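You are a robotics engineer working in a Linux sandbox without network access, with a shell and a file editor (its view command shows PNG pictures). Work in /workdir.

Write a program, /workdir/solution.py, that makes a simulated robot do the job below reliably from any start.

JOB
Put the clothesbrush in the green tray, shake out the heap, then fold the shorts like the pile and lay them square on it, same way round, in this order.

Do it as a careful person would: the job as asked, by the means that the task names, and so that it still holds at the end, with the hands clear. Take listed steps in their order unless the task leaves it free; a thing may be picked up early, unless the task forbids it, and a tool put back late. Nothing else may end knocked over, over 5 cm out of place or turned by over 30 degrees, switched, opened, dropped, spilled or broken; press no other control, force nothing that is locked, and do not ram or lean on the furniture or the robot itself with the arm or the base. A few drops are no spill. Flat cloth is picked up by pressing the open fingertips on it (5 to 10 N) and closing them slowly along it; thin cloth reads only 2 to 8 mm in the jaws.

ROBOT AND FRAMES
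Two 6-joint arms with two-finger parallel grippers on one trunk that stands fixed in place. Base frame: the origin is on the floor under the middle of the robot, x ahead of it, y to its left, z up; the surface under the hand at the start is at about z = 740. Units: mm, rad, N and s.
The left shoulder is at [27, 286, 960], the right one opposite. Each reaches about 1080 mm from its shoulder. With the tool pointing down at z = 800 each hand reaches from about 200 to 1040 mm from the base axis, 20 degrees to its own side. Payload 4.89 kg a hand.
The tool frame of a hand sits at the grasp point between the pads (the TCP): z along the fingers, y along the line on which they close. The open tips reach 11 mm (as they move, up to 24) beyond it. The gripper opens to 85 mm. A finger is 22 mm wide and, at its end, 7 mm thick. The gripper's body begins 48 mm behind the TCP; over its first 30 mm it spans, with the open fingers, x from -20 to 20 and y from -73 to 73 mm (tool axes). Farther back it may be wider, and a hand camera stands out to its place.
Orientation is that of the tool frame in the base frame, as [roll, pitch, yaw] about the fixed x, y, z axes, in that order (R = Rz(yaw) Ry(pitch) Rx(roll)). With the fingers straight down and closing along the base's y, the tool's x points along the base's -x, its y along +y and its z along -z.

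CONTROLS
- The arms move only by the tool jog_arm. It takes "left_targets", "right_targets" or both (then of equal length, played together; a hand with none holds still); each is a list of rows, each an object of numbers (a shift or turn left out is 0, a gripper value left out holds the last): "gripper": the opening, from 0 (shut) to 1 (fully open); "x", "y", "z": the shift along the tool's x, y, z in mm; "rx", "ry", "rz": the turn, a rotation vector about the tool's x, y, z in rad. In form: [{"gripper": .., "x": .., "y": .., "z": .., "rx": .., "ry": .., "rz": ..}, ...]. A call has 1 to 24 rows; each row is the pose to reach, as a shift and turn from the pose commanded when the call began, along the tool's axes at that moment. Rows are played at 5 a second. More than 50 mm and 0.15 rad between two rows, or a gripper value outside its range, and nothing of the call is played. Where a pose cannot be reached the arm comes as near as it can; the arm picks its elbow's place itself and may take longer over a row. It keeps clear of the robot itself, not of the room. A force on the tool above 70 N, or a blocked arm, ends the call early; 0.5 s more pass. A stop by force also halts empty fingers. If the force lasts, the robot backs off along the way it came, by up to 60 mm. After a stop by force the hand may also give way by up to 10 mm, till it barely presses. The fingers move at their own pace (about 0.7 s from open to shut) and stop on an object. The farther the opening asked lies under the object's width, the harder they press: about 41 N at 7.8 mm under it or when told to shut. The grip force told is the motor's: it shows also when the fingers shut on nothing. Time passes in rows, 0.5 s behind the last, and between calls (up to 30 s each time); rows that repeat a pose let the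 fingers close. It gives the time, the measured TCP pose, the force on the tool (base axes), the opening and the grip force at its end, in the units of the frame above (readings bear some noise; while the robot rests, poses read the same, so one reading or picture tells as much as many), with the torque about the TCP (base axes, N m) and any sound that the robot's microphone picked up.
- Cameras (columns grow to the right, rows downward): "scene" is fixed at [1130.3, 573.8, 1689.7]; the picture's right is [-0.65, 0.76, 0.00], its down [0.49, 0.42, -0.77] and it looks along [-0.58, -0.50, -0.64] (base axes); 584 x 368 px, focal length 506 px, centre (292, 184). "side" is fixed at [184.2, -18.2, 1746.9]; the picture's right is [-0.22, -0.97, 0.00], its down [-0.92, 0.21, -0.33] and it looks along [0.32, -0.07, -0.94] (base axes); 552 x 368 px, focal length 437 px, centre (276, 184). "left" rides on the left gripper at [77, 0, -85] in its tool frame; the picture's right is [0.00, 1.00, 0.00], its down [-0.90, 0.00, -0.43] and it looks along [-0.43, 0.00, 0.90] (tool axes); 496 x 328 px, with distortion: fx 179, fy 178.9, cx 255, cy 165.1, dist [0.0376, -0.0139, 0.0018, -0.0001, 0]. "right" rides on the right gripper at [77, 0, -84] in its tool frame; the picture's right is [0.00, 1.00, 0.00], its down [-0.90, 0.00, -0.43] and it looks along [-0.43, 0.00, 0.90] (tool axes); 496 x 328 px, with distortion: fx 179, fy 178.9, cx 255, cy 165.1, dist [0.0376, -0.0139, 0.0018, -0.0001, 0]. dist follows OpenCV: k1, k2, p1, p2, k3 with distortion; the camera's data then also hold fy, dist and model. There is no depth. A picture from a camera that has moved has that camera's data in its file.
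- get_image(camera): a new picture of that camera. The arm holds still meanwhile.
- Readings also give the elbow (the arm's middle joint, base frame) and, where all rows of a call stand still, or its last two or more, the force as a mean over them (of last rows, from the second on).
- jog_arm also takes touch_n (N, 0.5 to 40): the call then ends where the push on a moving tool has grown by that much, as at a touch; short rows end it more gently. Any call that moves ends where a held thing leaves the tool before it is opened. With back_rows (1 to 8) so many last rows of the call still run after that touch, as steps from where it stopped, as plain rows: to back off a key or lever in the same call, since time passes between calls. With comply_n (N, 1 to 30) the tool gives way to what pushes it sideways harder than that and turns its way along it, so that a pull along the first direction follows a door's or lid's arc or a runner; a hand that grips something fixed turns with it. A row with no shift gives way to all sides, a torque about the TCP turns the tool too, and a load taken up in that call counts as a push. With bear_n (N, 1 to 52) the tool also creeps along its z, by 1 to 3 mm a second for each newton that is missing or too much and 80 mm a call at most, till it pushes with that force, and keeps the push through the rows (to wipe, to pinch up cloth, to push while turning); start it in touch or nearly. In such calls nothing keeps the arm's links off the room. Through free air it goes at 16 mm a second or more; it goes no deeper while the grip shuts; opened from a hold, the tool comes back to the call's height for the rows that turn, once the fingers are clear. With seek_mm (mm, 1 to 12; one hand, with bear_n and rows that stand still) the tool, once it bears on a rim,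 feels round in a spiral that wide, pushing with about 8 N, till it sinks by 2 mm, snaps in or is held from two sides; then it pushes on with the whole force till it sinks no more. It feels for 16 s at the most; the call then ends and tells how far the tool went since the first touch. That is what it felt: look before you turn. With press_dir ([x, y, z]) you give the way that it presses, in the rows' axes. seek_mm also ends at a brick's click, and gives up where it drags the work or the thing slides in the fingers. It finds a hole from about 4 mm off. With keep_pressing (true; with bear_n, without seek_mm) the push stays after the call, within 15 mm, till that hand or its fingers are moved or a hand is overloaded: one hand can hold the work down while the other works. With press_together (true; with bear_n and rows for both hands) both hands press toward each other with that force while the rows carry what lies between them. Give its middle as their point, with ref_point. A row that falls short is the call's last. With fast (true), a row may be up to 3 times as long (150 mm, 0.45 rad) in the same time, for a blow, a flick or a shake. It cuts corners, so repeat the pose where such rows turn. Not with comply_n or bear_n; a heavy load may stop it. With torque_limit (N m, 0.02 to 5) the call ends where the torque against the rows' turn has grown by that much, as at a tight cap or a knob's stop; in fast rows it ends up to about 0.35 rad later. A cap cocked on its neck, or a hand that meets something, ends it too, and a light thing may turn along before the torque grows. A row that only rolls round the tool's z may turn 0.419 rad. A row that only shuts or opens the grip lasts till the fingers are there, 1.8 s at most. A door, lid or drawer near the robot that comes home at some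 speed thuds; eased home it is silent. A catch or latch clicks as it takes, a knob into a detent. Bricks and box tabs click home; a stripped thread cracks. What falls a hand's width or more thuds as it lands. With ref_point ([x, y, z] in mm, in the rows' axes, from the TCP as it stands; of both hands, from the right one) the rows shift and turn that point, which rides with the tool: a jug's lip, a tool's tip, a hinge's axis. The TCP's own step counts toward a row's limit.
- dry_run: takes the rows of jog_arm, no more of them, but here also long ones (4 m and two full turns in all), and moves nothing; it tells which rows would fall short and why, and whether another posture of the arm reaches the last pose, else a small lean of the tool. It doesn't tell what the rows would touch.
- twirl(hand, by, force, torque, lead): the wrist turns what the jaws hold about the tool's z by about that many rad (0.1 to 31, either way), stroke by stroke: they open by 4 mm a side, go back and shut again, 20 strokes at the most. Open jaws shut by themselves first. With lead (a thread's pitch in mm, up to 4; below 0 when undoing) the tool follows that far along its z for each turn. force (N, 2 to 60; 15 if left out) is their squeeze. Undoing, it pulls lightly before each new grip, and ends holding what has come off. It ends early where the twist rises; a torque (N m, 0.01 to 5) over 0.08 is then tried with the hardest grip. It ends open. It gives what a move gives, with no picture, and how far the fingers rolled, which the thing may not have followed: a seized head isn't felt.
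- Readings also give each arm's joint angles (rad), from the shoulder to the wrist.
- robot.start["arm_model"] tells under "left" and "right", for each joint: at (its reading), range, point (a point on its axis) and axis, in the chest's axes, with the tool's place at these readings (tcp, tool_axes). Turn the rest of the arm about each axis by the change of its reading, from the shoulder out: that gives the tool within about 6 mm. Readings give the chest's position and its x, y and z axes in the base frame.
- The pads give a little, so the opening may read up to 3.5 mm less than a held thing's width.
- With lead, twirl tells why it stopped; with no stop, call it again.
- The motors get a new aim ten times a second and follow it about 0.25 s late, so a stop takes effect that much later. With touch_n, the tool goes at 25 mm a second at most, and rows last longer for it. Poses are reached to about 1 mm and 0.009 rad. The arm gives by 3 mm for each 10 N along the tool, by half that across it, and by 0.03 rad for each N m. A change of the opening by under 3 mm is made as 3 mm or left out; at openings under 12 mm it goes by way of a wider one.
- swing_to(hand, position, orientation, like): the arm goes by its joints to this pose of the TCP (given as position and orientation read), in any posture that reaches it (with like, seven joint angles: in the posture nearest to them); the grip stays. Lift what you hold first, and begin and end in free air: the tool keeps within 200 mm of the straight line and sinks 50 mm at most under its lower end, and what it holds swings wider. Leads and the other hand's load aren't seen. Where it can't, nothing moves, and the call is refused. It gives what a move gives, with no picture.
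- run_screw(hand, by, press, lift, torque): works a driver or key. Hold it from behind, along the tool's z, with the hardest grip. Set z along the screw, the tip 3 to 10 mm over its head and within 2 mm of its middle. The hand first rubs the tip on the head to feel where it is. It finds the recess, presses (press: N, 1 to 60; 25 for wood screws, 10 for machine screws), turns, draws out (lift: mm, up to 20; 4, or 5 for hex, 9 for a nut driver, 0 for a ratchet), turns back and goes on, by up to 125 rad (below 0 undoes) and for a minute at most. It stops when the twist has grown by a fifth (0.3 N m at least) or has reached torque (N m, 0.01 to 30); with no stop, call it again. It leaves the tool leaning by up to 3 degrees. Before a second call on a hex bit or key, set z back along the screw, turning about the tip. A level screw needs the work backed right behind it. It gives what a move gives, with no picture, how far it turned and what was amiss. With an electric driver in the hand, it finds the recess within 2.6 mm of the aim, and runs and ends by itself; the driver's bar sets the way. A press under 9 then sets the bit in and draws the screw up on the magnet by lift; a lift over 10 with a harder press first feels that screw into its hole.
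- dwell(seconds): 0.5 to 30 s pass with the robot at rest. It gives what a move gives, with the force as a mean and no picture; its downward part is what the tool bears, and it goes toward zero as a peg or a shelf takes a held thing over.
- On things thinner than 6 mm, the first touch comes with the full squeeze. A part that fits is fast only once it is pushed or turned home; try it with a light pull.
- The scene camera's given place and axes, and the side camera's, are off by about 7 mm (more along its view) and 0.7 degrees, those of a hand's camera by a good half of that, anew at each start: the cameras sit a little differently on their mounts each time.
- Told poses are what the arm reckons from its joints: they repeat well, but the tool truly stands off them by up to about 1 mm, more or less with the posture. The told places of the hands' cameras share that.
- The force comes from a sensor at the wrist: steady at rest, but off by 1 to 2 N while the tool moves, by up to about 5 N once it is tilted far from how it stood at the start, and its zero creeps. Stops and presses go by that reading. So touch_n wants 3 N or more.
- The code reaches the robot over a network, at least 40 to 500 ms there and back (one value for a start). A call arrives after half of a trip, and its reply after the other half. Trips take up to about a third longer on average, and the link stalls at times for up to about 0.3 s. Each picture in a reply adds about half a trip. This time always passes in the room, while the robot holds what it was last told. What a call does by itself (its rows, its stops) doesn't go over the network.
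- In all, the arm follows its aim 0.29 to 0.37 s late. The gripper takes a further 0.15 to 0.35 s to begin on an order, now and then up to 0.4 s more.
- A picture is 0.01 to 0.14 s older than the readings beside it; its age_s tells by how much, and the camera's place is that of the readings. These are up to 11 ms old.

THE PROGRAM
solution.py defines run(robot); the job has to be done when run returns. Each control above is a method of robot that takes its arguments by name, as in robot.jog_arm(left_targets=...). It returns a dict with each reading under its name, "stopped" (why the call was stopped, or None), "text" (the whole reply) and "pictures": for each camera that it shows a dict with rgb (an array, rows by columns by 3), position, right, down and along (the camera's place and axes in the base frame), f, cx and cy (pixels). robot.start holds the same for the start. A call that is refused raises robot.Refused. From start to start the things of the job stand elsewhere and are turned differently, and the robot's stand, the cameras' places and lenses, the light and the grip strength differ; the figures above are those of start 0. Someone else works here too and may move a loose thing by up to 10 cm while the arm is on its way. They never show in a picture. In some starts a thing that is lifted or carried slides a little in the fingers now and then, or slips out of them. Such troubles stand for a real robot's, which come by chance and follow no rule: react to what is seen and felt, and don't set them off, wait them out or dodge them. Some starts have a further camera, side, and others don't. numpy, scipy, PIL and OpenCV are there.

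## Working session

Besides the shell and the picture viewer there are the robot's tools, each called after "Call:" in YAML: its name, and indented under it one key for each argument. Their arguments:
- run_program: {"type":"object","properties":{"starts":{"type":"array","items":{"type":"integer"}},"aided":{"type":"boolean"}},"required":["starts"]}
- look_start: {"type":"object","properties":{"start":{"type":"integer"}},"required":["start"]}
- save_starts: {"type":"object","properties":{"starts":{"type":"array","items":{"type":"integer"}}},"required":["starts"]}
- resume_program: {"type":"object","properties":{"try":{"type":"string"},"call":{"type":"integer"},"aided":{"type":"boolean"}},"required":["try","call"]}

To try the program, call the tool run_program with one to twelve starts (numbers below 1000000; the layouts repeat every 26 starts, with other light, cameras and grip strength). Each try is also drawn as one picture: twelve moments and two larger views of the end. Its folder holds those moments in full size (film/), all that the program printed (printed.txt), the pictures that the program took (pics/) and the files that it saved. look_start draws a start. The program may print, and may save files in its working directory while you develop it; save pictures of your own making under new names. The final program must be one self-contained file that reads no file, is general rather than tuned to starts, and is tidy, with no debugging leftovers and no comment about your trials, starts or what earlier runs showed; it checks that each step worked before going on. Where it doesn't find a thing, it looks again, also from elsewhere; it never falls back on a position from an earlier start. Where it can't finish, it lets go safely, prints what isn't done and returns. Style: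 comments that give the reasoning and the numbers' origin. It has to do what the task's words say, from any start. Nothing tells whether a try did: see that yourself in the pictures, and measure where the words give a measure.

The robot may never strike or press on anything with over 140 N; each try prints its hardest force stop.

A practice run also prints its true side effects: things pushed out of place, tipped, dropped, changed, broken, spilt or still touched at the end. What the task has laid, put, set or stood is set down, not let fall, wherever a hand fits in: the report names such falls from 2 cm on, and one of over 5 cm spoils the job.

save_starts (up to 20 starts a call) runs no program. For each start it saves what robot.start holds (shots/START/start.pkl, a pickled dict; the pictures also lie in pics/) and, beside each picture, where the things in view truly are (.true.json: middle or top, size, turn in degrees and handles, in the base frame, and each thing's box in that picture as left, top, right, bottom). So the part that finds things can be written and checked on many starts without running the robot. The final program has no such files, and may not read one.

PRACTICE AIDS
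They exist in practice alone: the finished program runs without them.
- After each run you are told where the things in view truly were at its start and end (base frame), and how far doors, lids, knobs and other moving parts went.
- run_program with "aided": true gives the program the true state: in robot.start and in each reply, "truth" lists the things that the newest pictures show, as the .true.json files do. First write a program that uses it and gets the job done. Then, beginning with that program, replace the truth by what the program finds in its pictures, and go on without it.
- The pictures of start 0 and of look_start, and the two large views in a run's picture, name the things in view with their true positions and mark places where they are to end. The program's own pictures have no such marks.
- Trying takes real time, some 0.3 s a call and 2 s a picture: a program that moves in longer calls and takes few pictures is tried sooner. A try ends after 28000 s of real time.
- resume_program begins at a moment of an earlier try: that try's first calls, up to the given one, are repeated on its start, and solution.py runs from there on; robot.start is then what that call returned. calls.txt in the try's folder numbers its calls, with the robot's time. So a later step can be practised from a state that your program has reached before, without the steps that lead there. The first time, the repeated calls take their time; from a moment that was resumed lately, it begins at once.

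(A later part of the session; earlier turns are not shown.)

View /workdir/start0/pics/000_side.png

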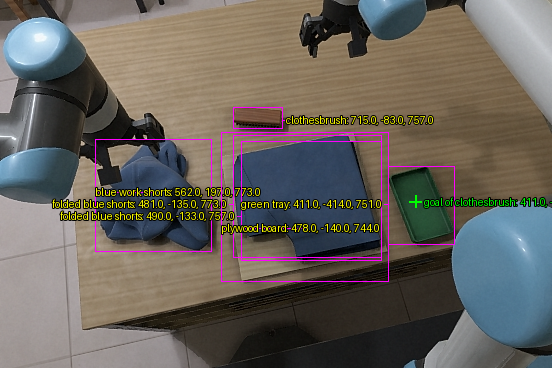

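View /workdir/start0/pics/000_scene.png

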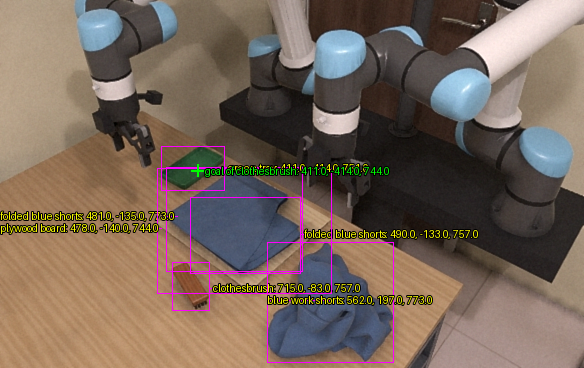

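```bash
cd /workdir; cat dev/e7.py; cat shots/0/pics/*side*.true.json 2>/dev/null | head -c 3000; ls shots/0 shots/0/pics
```

```text
Z=np.array([0,0,1.])
def things(A):
    T={}
    for c in ('side','scene'):
        A.look(c)
        for t in A.truth if isinstance(A.truth,list) else A.truth['things']:
            if t['name'] not in T or t.get('centre',[0,0,0])[2]>T[t['name']].get('centre',[0,0,0])[2]: T[t['name']]=t
    return T
def ang(v): return np.arctan2(v[1],v[0])
def flat(p): return np.array([p[0],p[1],0.])
def flip(h,p,x):
    q=P(h,p,x=x); return x if abs(q[5])<=90 else x+np.pi
def need(h,p):
    r=np.linalg.norm(np.asarray(p)[:2]-BASE[h]); return float(np.interp(r,[880,960,1010,1040],[0,20,35,48]))
def pinch(A,hands,op,force=7):
    for h in hands: A.go(**{h:A.by(h,[0,0,-45])},kw=dict(touch_n=5))
    A.last=A.r.jog_arm(**{h+'_targets':[{'gripper':float(g)} for g in np.linspace(op,0,4)] for h in hands},bear_n=force); A.say('pinched')
def seq(L): return {h:[l[h] for l in L] for h in L[0]}
QUICK=dict(step=70,turn=.36,kw=dict(fast=True))
FAST=dict(step=140,turn=.4,kw=dict(fast=True))
def top(A,p,h='left'):
    A.go(**QUICK,**{h:P(h,flat(p)+[-60,0,1270],-5,x=np.pi,yaw=0),other(h):P(other(h),[450,-SIDE[h]*480,1150])},grip={'left':1,'right':1}); A.look(h); return A.cloth(['side'])
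def run(robot):
    A=Arms(robot)
    A.go(**QUICK,left=P('left',[560,260,1300],-5,x=np.pi,yaw=0),right=P('right',[560,-260,1300],-5,x=np.pi,yaw=0)); A.look('left'); A.look('right')
    T=things(A); b=np.array(T['clothesbrush']['centre']); x=flip('right',b,np.radians(T['clothesbrush']['yaw']))
    A.go(**QUICK,right=P('right',b+130*Z,need('right',b),x=x)); A.look('right')
    T=things(A); b=np.array(T['clothesbrush']['centre']); x=flip('right',b,np.radians(T['clothesbrush']['yaw']))
    A.go(right=[P('right',b+70*Z,x=x),P('right',b+12*Z,x=x)]); A.grip(['right'],.3); A.say('brush')
    t=np.array(T['green tray']['centre']); x=flip('right',t,np.radians(T['green tray']['yaw']+90))
    A.go(right=[A.by('right',120*Z),P('right',t+150*Z,x=x)]); A.look('right'); A.go(right=P('right',t+23*Z,x=x)); A.grip(['right'],.7); A.go(right=A.by('right',200*Z),grip={'right':.7}); A.look('right')
    c=T['blue work shorts']; cc=flat(c['centre']); K=[np.array(k) for k in c['corners'] if k[2]>735]; k=max(K,key=lambda k:k[0]-.5*k[1])
    g=flat(k)+unit(cc-flat(k))*30+800*Z; x=flip('left',g,ang(cc-flat(k)))
    A.go(**QUICK,left=P('left',g+100*Z,x=x),right=P('right',[450,-250,1050],80,165),grip={'left':.6,'right':1}); A.go(left=A.by('left',-105*Z)); pinch(A,['left'],.6)
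    S=np.array([700,0,1630.])
    A.go(step=60,turn=.2,kw=dict(fast=True),left=[P('left',flat(g)+[0,-50,1150],25),P('left',S,92)])
    h='left'
    for k in range(4):
        o=other(h); t=A.cloth(); C=np.array(t['own_corners']); i=C[:,2].argmin(); g=C[i]+22*Z
        d=unit(np.r_[g[:2]-BASE[o],0]); e=np.array([-d[1],d[0],0])
        for s in (-1,1):
            q=S*[1,1,0]-260*(np.cos(.5)*d+s*np.sin(.5)*e)+g[2]*Z-40*Z
            A.go(**QUICK,**{o:P(o,q,100,165*SIDE[h],yaw=ang(S-q))}); A.look(o)
        t=A.cloth(); C=np.array(t['own_corners']); g=C[i]+22*Z
        A.go(**QUICK,**{o:P(o,g-d*110,85,165*SIDE[h],yaw=ang(d))}); A.look(o)
        A.go(**{o:A.at(o,g+d*8)}); A.grip([o],0); A.say('took')
        dist=np.linalg.norm(A.pos(h)-A.pos(o)); log('dist',dist,i)
        M=S*[1,1,0]; Y=np.array([0,1.,0]); r=.42*dist
        def arc(a,zc,roll): return {o:P(o,M+SIDE[o]*r*np.sin(a)*Y+(zc-r*np.cos(a))*Z,80,roll*SIDE[h]),h:P(h,M+SIDE[h]*r*np.sin(a)*Y+(zc+r*np.cos(a))*Z,85,0)}
        A.go(step=55,turn=.3,kw=dict(fast=True),**seq([arc(.6,A.pos(h)[2]-dist/2,130),arc(1.1,1350,60),arc(1.57,1380,0)]))
        if dist>660 and i<2 and np.linalg.norm(C[1-i]-A.pos(h)*0-S)<60: break
        A.go(**seq([arc(2.1,1450,0)])); A.grip([h],1)
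        A.go(step=60,turn=.3,kw=dict(fast=True),**{o:P(o,S,92),h:P(h,[450,SIDE[h]*330,1150],80,165*SIDE[o])})
        h=o
    B=T['plywood board']; by=np.radians(B['yaw']); V=np.array([np.cos(by),np.sin(by),0]); U=np.array([V[1],-V[0],0])
    O=flat(B['centre'])+225*V-160*U; log('O',O,U)
    def both(u,z,w,tilt,tw=0,dz=0):
        R={}
        for h in HANDS:
            p=O+u*U+SIDE[h]*w*V+(z+dz*(h=='right'))*Z; R[h]=P(h,p,max(tilt,need(h,p)),SIDE[h]*tw)
        return R
    A.go(**both(250,1330,290,55,20))
    A.go(**FAST,**seq([both(250+e,1330+d,290,55,20) for e,d in ((80,40),(80,40),(-30,-30),(-30,-30),(80,40),(80,40),(-30,-30),(-30,-30),(0,0))]))
    A.cloth(['scene'])
    A.go(**seq([both(0,1260,290,20,20),both(-10,1190,290,10,20),both(170,1060,290,10,30),both(330,930,285,10,40),both(455,800,280,10,45)]))
    A.cloth(['side'])
    A.go(**seq([both(430,930,210,10,45),both(400,1020,130,10,45),both(400,1040,130,10,45),both(420,990,135,10,45),both(450,880,215,10,45),both(468,775,278,10,45)]))
    A.cloth(['side']); A.grip(HANDS,.6); A.go(left=A.by('left',100*Z),right=A.by('right',100*Z))
    t=top(A,O+240*U); C=np.array(t['own_corners']); H=C[:2][np.argsort(-C[:2]@V)]; W=C[2:][np.argsort(-C[2:]@V)]
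    log('open',(H-O)@np.array([U,V]).T,(W-O)@np.array([U,V]).T)
    # lengthwise fold
    l=unit(flat(H[0]+W[0]-H[1]-W[1])); a=np.array([l[1],-l[0],0])
    g={'left':flat(H[1])+18*l-25*a,'right':flat(W[1])+18*l+22*a}; e={'left':flat(H[0])-18*l-25*a,'right':flat(W[0])-18*l+22*a}
    x={h:flip(h,(g[h]+e[h])/2,ang(a)) for h in HANDS}
    def pose(h,p,side=0):
        q=P(h,p,need(h,p),x=x[h]); q[3:5]+=side*l[:2]; return q
    A.go(**QUICK,**{h:pose(h,g[h]+900*Z) for h in HANDS},grip={h:.6 for h in HANDS}); A.go(**{h:pose(h,g[h]+(790+10*(h=='right'))*Z) for h in HANDS})
    pinch(A,HANDS,.6)
    def fold(th):
        R={}
        for h in HANDS:
            m=(g[h]+e[h])/2; r=(e[h]-g[h])/2; R[h]=pose(h,m-r*np.cos(th)+(785+.9*np.linalg.norm(r)*np.sin(th))*Z)
            if h=='right': R[h][3:5]+=25*l[:2]*np.sin(th/2)
        return R
    A.go(step=35,**seq([fold(th) for th in np.linspace(.3,np.pi,9)])); A.say('folded'); A.cloth(['side'])
    A.grip(HANDS,.5); A.go(left=A.by('left',100*Z),right=A.by('right',100*Z))
    t=top(A,O+240*U+150*V); C=np.array(t['own_corners']); log('half',(C-O)@np.array([U,V]).T,(np.array(t['neck'])-O)@np.array([U,V]).T)
    # G2
    Hm=flat(C[:2].mean(0)); Wm=flat(C[2:].mean(0)); a=rotz(-np.arctan2(105,484))@unit(Hm-Wm); l=np.array([-a[1],a[0],0])
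    N=Wm-185*l; g={'right':N+282*a+28*l,'left':N+282*a+245*l}
    def pose(h,p,a,l,tl=0):
        q=P(h,p,0,x=ang(l*SIDE[h])); q[3:5]=-SIDE[h]*l[:2]*max(15,need(h,p)*1.2)+tl*a[:2]; return q
    A.go(**QUICK,**{h:pose(h,g[h]+900*Z,a,l) for h in HANDS},grip={h:.85 for h in HANDS}); A.go(**{h:pose(h,g[h]+790*Z,a,l) for h in HANDS})
    pinch(A,HANDS,.85)
    F=things(A)['folded blue shorts']; fy=np.radians(F['yaw']); l2=np.array([np.cos(fy),np.sin(fy),0]); a2=np.array([l2[1],-l2[0],0]); c=flat(F['centre'])
    def at(u,z,tl=0): return {'right':pose('right',c+u*a2-127*l2+z*Z,a2,l2,tl),'left':pose('left',c+u*a2+92*l2+z*Z,a2,l2,tl)}
    A.go(**seq([{h:pose(h,g[h]+z*Z,a,l) for h in HANDS} for z in (900,1100)]+[at(-120,1110)])); A.cloth(['side','scene']); A.look('scene')
    A.go(step=25,**seq([at(-130,1070),at(-70,1000),at(20,915),at(90,850,-10),at(125,820,-15)])); A.say('laid'); A.cloth(['side'])
    A.grip(HANDS,.5); A.go(left=A.by('left',100*Z),right=A.by('right',100*Z))
    t=top(A,c,'right'); log('final',(np.array(t['own_corners']+[t['neck']]+t['corners'])-c)@np.array([a2,l2,Z]).T); A.look('scene'); A.say('end')
{"time_s": 0.0, "things": [{"name": "clothesbrush", "centre": [715.0, -83.0, 757.0], "size": [120.0, 40.0, 34.0], "yaw": 73.0, "tilt": 0, "foot_top_z": [740.0, 774.0], "box": [233, 107, 282, 128]}, {"name": "brush tray", "top": [411.0, -414.0, 744.0], "size": [94.0, 164.0], "yaw": 93.0}, {"name": "blue work shorts", "centre": [562.0, 197.0, 773.0], "corners": [[713.0, 156.0, 748.0], [615.0, 327.0, 745.0], [491.0, 319.0, 750.0], [424.0, 88.0, 773.0]], "top_z": 849.0, "own_corners": [[514.0, 176.0, 742.0], [627.0, 167.0, 741.0], [616.0, 162.0, 769.0], [571.0, 134.0, 742.0]], "lies_open": 0.21, "neck": [655.0, 209.0, 788.0], "box": [95, 139, 211, 251]}, {"name": "folded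 blue shorts", "centre": [481.0, -135.0, 773.0], "size": [317.0, 278.0, 16.0], "yaw": 90.0, "tilt": 0, "foot_top_z": [765.0, 781.0], "box": [233, 135, 381, 257]}, {"name": "folded blue shorts", "centre": [490.0, -133.0, 757.0], "size": [317.0, 278.0, 16.0], "yaw": 88.0, "tilt": 0, "foot_top_z": [746.0, 767.0], "box": [241, 141, 381, 260]}, {"name": "plywood board", "centre": [478.0, -140.0, 744.0], "size": [340.0, 310.0, 9.0], "yaw": 89.0, "tilt": 0, "foot_top_z": [740.0, 749.0], "box": [221, 132, 388, 281]}, {"name": "green tray", "centre": [411.0, -414.0, 751.0], "size": [100.0, 170.0, 22.0], "yaw": 93.0, "tilt": 0, "foot_top_z": [740.0, 762.0], "box": [388, 166, 454, 244]}]}shots/0:
pics
start.pkl

shots/0/pics:
000_left.json
000_left.png
000_left.true.json
000_right.json
000_right.png
000_right.true.json
000_scene.json
000_scene.png
000_scene.true.json
000_side.json
000_side.png
000_side.true.json
```

```bash
cd /workdir; ls runs/010_start2/pics | grep -E "left.png|right.png" | tr '\n' ' '; echo; cat dev/hv.py dev/lg.sh dev/key.py dev/fake.py dev/fake_eyes.py; cat runs/010_start2/log.txt | cut -c1-220 | head -30
```

```text
000_left.png 000_right.png 002_left.png 003_right.png 007_right.png 014_right.png 019_right.png 029_right.png 031_right.png 035_right.png 047_left.png 049_left.png 053_left.png 071_left.png 
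import sys
from tools import *
# hv.py RUN start:idx,idx ... -> ortho of the idx-th hand pictures (after the start's), centred on what the camera looks at
ims=[]; S=float(os.environ.get('S',1.6)); R=float(os.environ.get('R',300))
for a in sys.argv[2:]:
    n,idx=a.split(':'); d=f'../runs/{sys.argv[1]}_start{n}/pics/'
    fs=[f for f in sorted(glob.glob(d+'*.png')) if '/000_' not in f and ('left' in f or 'right' in f)]
    for i in idx.split(','):
        if int(i)>=len(fs): continue
        p=load(fs[int(i)]); a=p['along']-.3*p['down']; c=p['position']+a*(745-p['position'][2])/a[2]
        im=og(p,float(os.environ.get('Z',746)),c[0]-R,c[0]+R,c[1]-R,c[1]+R,S); cv2.putText(im,n+' '+os.path.basename(fs[int(i)]),(5,im.shape[0]-8),0,.5,(0,0,255),1); ims.append(im)
sheet(ims,int(os.environ.get('C',4)),'../v/a.png')
#!/bin/bash
# lg.sh RUN pattern starts...
r=$1; p=$2; shift; shift
for s in "$@"; do echo "== $s"; grep -E "$p" /workdir/runs/${r}_start$s/log.txt | sed -e 's/\.0\b//g' -e "s/[(),']//g" -e 's/  */ /g' | cut -c1-190; done
import sys,pickle
print('VARIANT={'+','.join('%r:%d'%(tuple(pickle.load(open(f'/workdir/shots/{s}/start.pkl','rb'))['pictures']['left']['position'].tolist()+pickle.load(open(f'/workdir/shots/{s}/start.pkl','rb'))['pictures']['scene']['position'].tolist()),k) for k,s in enumerate(sys.argv[1:]))+'}')
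print("def variant(robot): return VARIANT.get(tuple(robot.start['pictures']['left']['position'].tolist()+robot.start['pictures']['scene']['position'].tolist()),-1)")
"""Kinematic stand-in for the robot: draws flat polygons, to catch crashes and reach/clearance faults offline."""
import sys,pickle,json,glob,traceback,os
from stats import truth as true_of
os.makedirs('/tmp/fake',exist_ok=True)
src=open('../solution.py').read()
TR={n:true_of(n) for n in range(26)}
os.chdir('/tmp/fake'); exec(src)
sys.path.insert(0,'/workdir/dev'); from kin import Chain
class Fake:
    class Refused(Exception): pass
    def __init__(s,n):
        s.start=pickle.load(open(f'/workdir/shots/{n}/start.pkl','rb')); s.now=dict(s.start); s.T=TR[n]; s.minroom=1e9; s.rowsn=0; s.low=1e9
        s.ch={h:Chain(s.start,h) for h in HANDS}; s.q={h:np.array(s.start[h+'_joint angles'])[s.ch[h].idx] for h in HANDS}; s.bad=[]
    def jog_arm(s,**k):
        n=dict(s.now); lim=(150,.45) if k.get('fast') else (50,.15); P={}
        for h in HANDS:
            if h+'_targets' not in k: continue
            p=np.array(n[h+'_position']); R=Rotation.from_euler('xyz',n[h+'_orientation']).as_matrix(); last=(np.zeros(3),Rotation.identity()); P[h]=[]
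            assert 1<=len(k[h+'_targets'])<=24
            for r in k[h+'_targets']:
                d=np.array([r.get(c,0) for c in 'xyz']); w=Rotation.from_rotvec([r.get('r'+c,0) for c in 'xyz'])
                if np.linalg.norm(d-last[0])>lim[0] or (last[1].inv()*w).magnitude()>lim[1]: s.bad.append(('ROW',h,np.linalg.norm(d-last[0]).round(),round((last[1].inv()*w).magnitude(),2),(p+R@d).round()))
                last=d,w
                if 'gripper' in r: n[h+'_finger_gap']=max(85*r['gripper'],3)
                s.q[h],e=s.ch[h].ik(p+R@d,R@w.as_matrix(),s.q[h])
                if e>.01: s.bad.append(('IK',h,(p+R@d).round(),np.degrees(s.q[h]).round()))
                P[h].append(body(h,p+R@d,R@w.as_matrix(),n[h+'_finger_gap']))
            n[h+'_position']=(p+R@d-(8*UP if 'bear_n' in k else 0)).tolist(); n[h+'_orientation']=Rotation.from_matrix(R@w.as_matrix()).as_euler('xyz').tolist()
            m=len(k[h+'_targets'])
        A=Arms(s); A.now=s.now
        for i in range(m):
            b=[P[h][i] if h in P else A.body(h) for h in HANDS]; r=room_between(*b)
            if r<s.minroom: s.minroom=r; s.where=[x[-1,:3].round() for x in b]
        n['t']+=.2*m+.8; n['stopped']=None; n['text']=''; s.now=n; return n
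    def get_image(s,camera): return {'pictures':{camera:None}}
if __name__=='__main__':
  exec(open('/workdir/dev/fake_eyes.py').read())
  for n in map(int,sys.argv[1:]) if len(sys.argv)>1 else range(26):
    r=Fake(n); CUR['r']=r; CUR['n']=n; CUR['k']=0
    variant=lambda r:n
    try: run(r); e=''
    except Exception as x: e=traceback.format_exc().split('\n'); e=[l.strip()[-60:] for l in e if ', in ' in l][2:]+e[-2:]
    print(n,'t=%.0f room=%.0f'%(r.now['t'],r.minroom),r.where,r.bad[:3],e)
CUR={}
X0={0:(300,400),1:(300,500),2:(450,350),3:(300,450),4:(350,350),5:(400,400),6:(400,500),7:(450,550),8:(300,550),9:(450,500),10:(450,350),11:(350,450),12:(300,400),13:(400,400),14:(300,350),15:(400,550),16:(400,350),17:(450,500),19:(300,400),20:(450,400),21:(350,450),22:(350,400),23:(400,400),24:(300,350),25:(300,500)}
Job.look=lambda s,h:None
def find(views,kind,*a):
    T=CUR['r'].T; t=T.get({'cloth':'folded blue shorts','tray':'green tray','brush':'clothesbrush'}[kind],{'centre':[860,-300],'yaw':130})
    return Place(t['centre'],t['yaw']-(0 if kind=='brush' else 90)),.8
def find_table(views,pile):
    if CUR['n']==18: return Place(pile.at(-180,0),42),520.
    x,y=X0[CUR['n']]; return Place([x,pile.origin[1]],0),y-pile.origin[1]
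def cloth_patch(views,near,radius,z,allowed):
    import inspect; f=inspect.stack()[1]; job=f.frame.f_locals['self']; L=f.frame.f_locals
    def poly(place,o):
        g=place.at(*np.mgrid[-700:700:3,-700:700:3],z); return g[inside(np.array(o,float),place.local(g))]
    if f.function=='find_hem_corner': return poly(Place(job.table.at(300,job.strip),job.table.angle),[(-150,-100),(100,-100),(170,0),(100,100),(-150,100)])
    if f.function=='find_second_corner': return poly(Place(L['land'],bearing(L['way'])),[(30,0),(130,-70),(300,-70),(300,70),(130,70)])
    if f.function=='waist_corners': return poly(Place(L['lane'].at(465,0),L['lane'].angle),[(0,-195),(0,195),(-45,195),(-300,295),(-300,-295),(-45,-195)])
    return poly(L['waist'],[(0,0),(0,195),(-45,195),(-300,295),(-300,0)])
brush t=12.5 wall=11 ('l', [559.4, 260.3, 1300.0], [-0.2, 0.2, 0.3], 85.3) ('r', [862.5, -130.4, 769.4], [0.1, 0.0, 2.4], 39.7)
stopped: stopped in row 1 (left hand): the force on the tool changed by as much as was asked; the commanded pose now lies on the row's line, as far along as the tool got
pinched t=33.0 wall=52 ('l', [836.9, 114.7, 770.5], [1.6, 1.0, 8.6], 7.6) ('r', [449.1, -250.0, 1049.4], [1.5, -0.8, -1.8], 85.3)
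[[596.0, -63.0, 1051.0], [801.0, -28.0, 1455.0], [634.0, -16.0, 1535.0], [739.0, 41.0, 1193.0]] [688.0, 27.0, 1356.0] 0.11
right hand out of reach, approached as far as the arm can: row 2 (row 2: joint 6 at its end (1 is at the shoulder); short by 22.0 mm and 0.087 rad)
right hand out of reach, approached as far as the arm can: row 5 (row 5: joint 4 at its end (1 is at the shoulder); short by 16.0 mm and 0.175 rad)
[[646.0, -65.0, 1043.0], [803.0, -39.0, 1457.0], [637.0, -8.0, 1531.0], [762.0, 35.0, 1193.0]] [703.0, 25.0, 1353.0] 0.1
took t=49.0 wall=113 ('l', [705.7, -2.9, 1625.7], [1.3, 2.7, -3.5], 5.9) ('r', [653.1, -60.9, 1064.5], [1.4, 0.0, -1.3], 1.6)
dist 566.64 0
[[713.0, 18.0, 1642.0], [784.0, 123.0, 944.0], [680.0, 110.0, 965.0], [810.0, 40.0, 1183.0]] [741.0, 179.0, 1106.0] 0.11
left hand out of reach, approached as far as the arm can: row 2 (row 2: the arm would meet the robot's body; short by 67.0 mm and 0.297 rad)
left hand out of reach, approached as far as the arm can: row 3 (row 3: joint 6 at its end (1 is at the shoulder); short by 23.0 mm and 0.122 rad)
[[712.0, 18.0, 1642.0], [724.0, -46.0, 935.0], [674.0, 66.0, 961.0], [758.0, -57.0, 1183.0]] [786.0, 87.0, 1089.0] 0.11
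took t=70.3 wall=191 ('l', [731.2, -49.9, 957.4], [1.0, 2.8, -1.1], 2.4) ('r', [699.7, 0.3, 1630.6], [1.4, -0.5, -4.0], 1.6)
dist 675.8 1
O [493.1, 48.6, 0.0] [1.0, -0.1, 0.0]
[[742.0, -249.0, 1333.0], [795.0, 326.0, 1321.0], [892.0, 209.0, 926.0], [845.0, -51.0, 913.0]] [862.0, 72.0, 937.0] 0.26
[[949.0, -264.0, 787.0], [980.0, 306.0, 771.0], [606.0, 205.0, 741.0], [552.0, -21.0, 774.0]] [601.0, 64.0, 741.0] 0.68
[[965.0, -265.0, 762.0], [996.0, 304.0, 749.0], [609.0, 217.0, 741.0], [558.0, -26.0, 781.0]] [601.0, 68.0, 741.0] 0.67
left hand out of reach, approached as far as the arm can: row 8 (row 8: joint 3 at its end (1 is at the shoulder); short by 7.0 mm and 0.017 rad)
[[967.0, -264.0, 757.0], [992.0, 307.0, 750.0], [609.0, 217.0, 741.0], [558.0, -26.0, 780.0]] [601.0, 68.0, 741.0] 0.67
open [[479.7, 292.6], [494.6, -278.8]] [[103.9, 176.1], [70.0, -69.9]]
left hand out of reach, approached as far as the arm can: row 8 (row 8: joint 3 at its end (1 is at the shoulder); short by 64.0 mm and 0.105 rad)
left hand out of reach, approached as far as the arm can: row 1 (row 1: joint 3 at its end (1 is at the shoulder); short by 20.0 mm and 0.017 rad)
pinched t=111.2 wall=307 ('l', [917.4, -209.4, 871.4], [0.7, 0.6, -0.9], 0.0) ('r', [581.5, -8.9, 821.6], [0.0, 0.1, 0.2], 0.0)
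left hand out of reach, approached as far as the arm can: row 1 (row 1: joint 3 at its end (1 is at the shoulder); short by 20.0 mm and 0.052 rad)
```

```bash
cd /workdir; python3 -c "
import cv2,numpy as np
f=['010_start2/pics/029_right','010_start2/pics/031_right','010_start2/pics/035_right','010_start2/pics/047_left','010_start2/pics/049_left','010_start2/pics/053_left']
I=[cv2.imread('runs/'+x+'.png') for x in f]
cv2.imwrite('v/a.png',np.vstack([np.hstack(I[:3]),np.hstack(I[3:])]))
"
```

```text
(no output)
```

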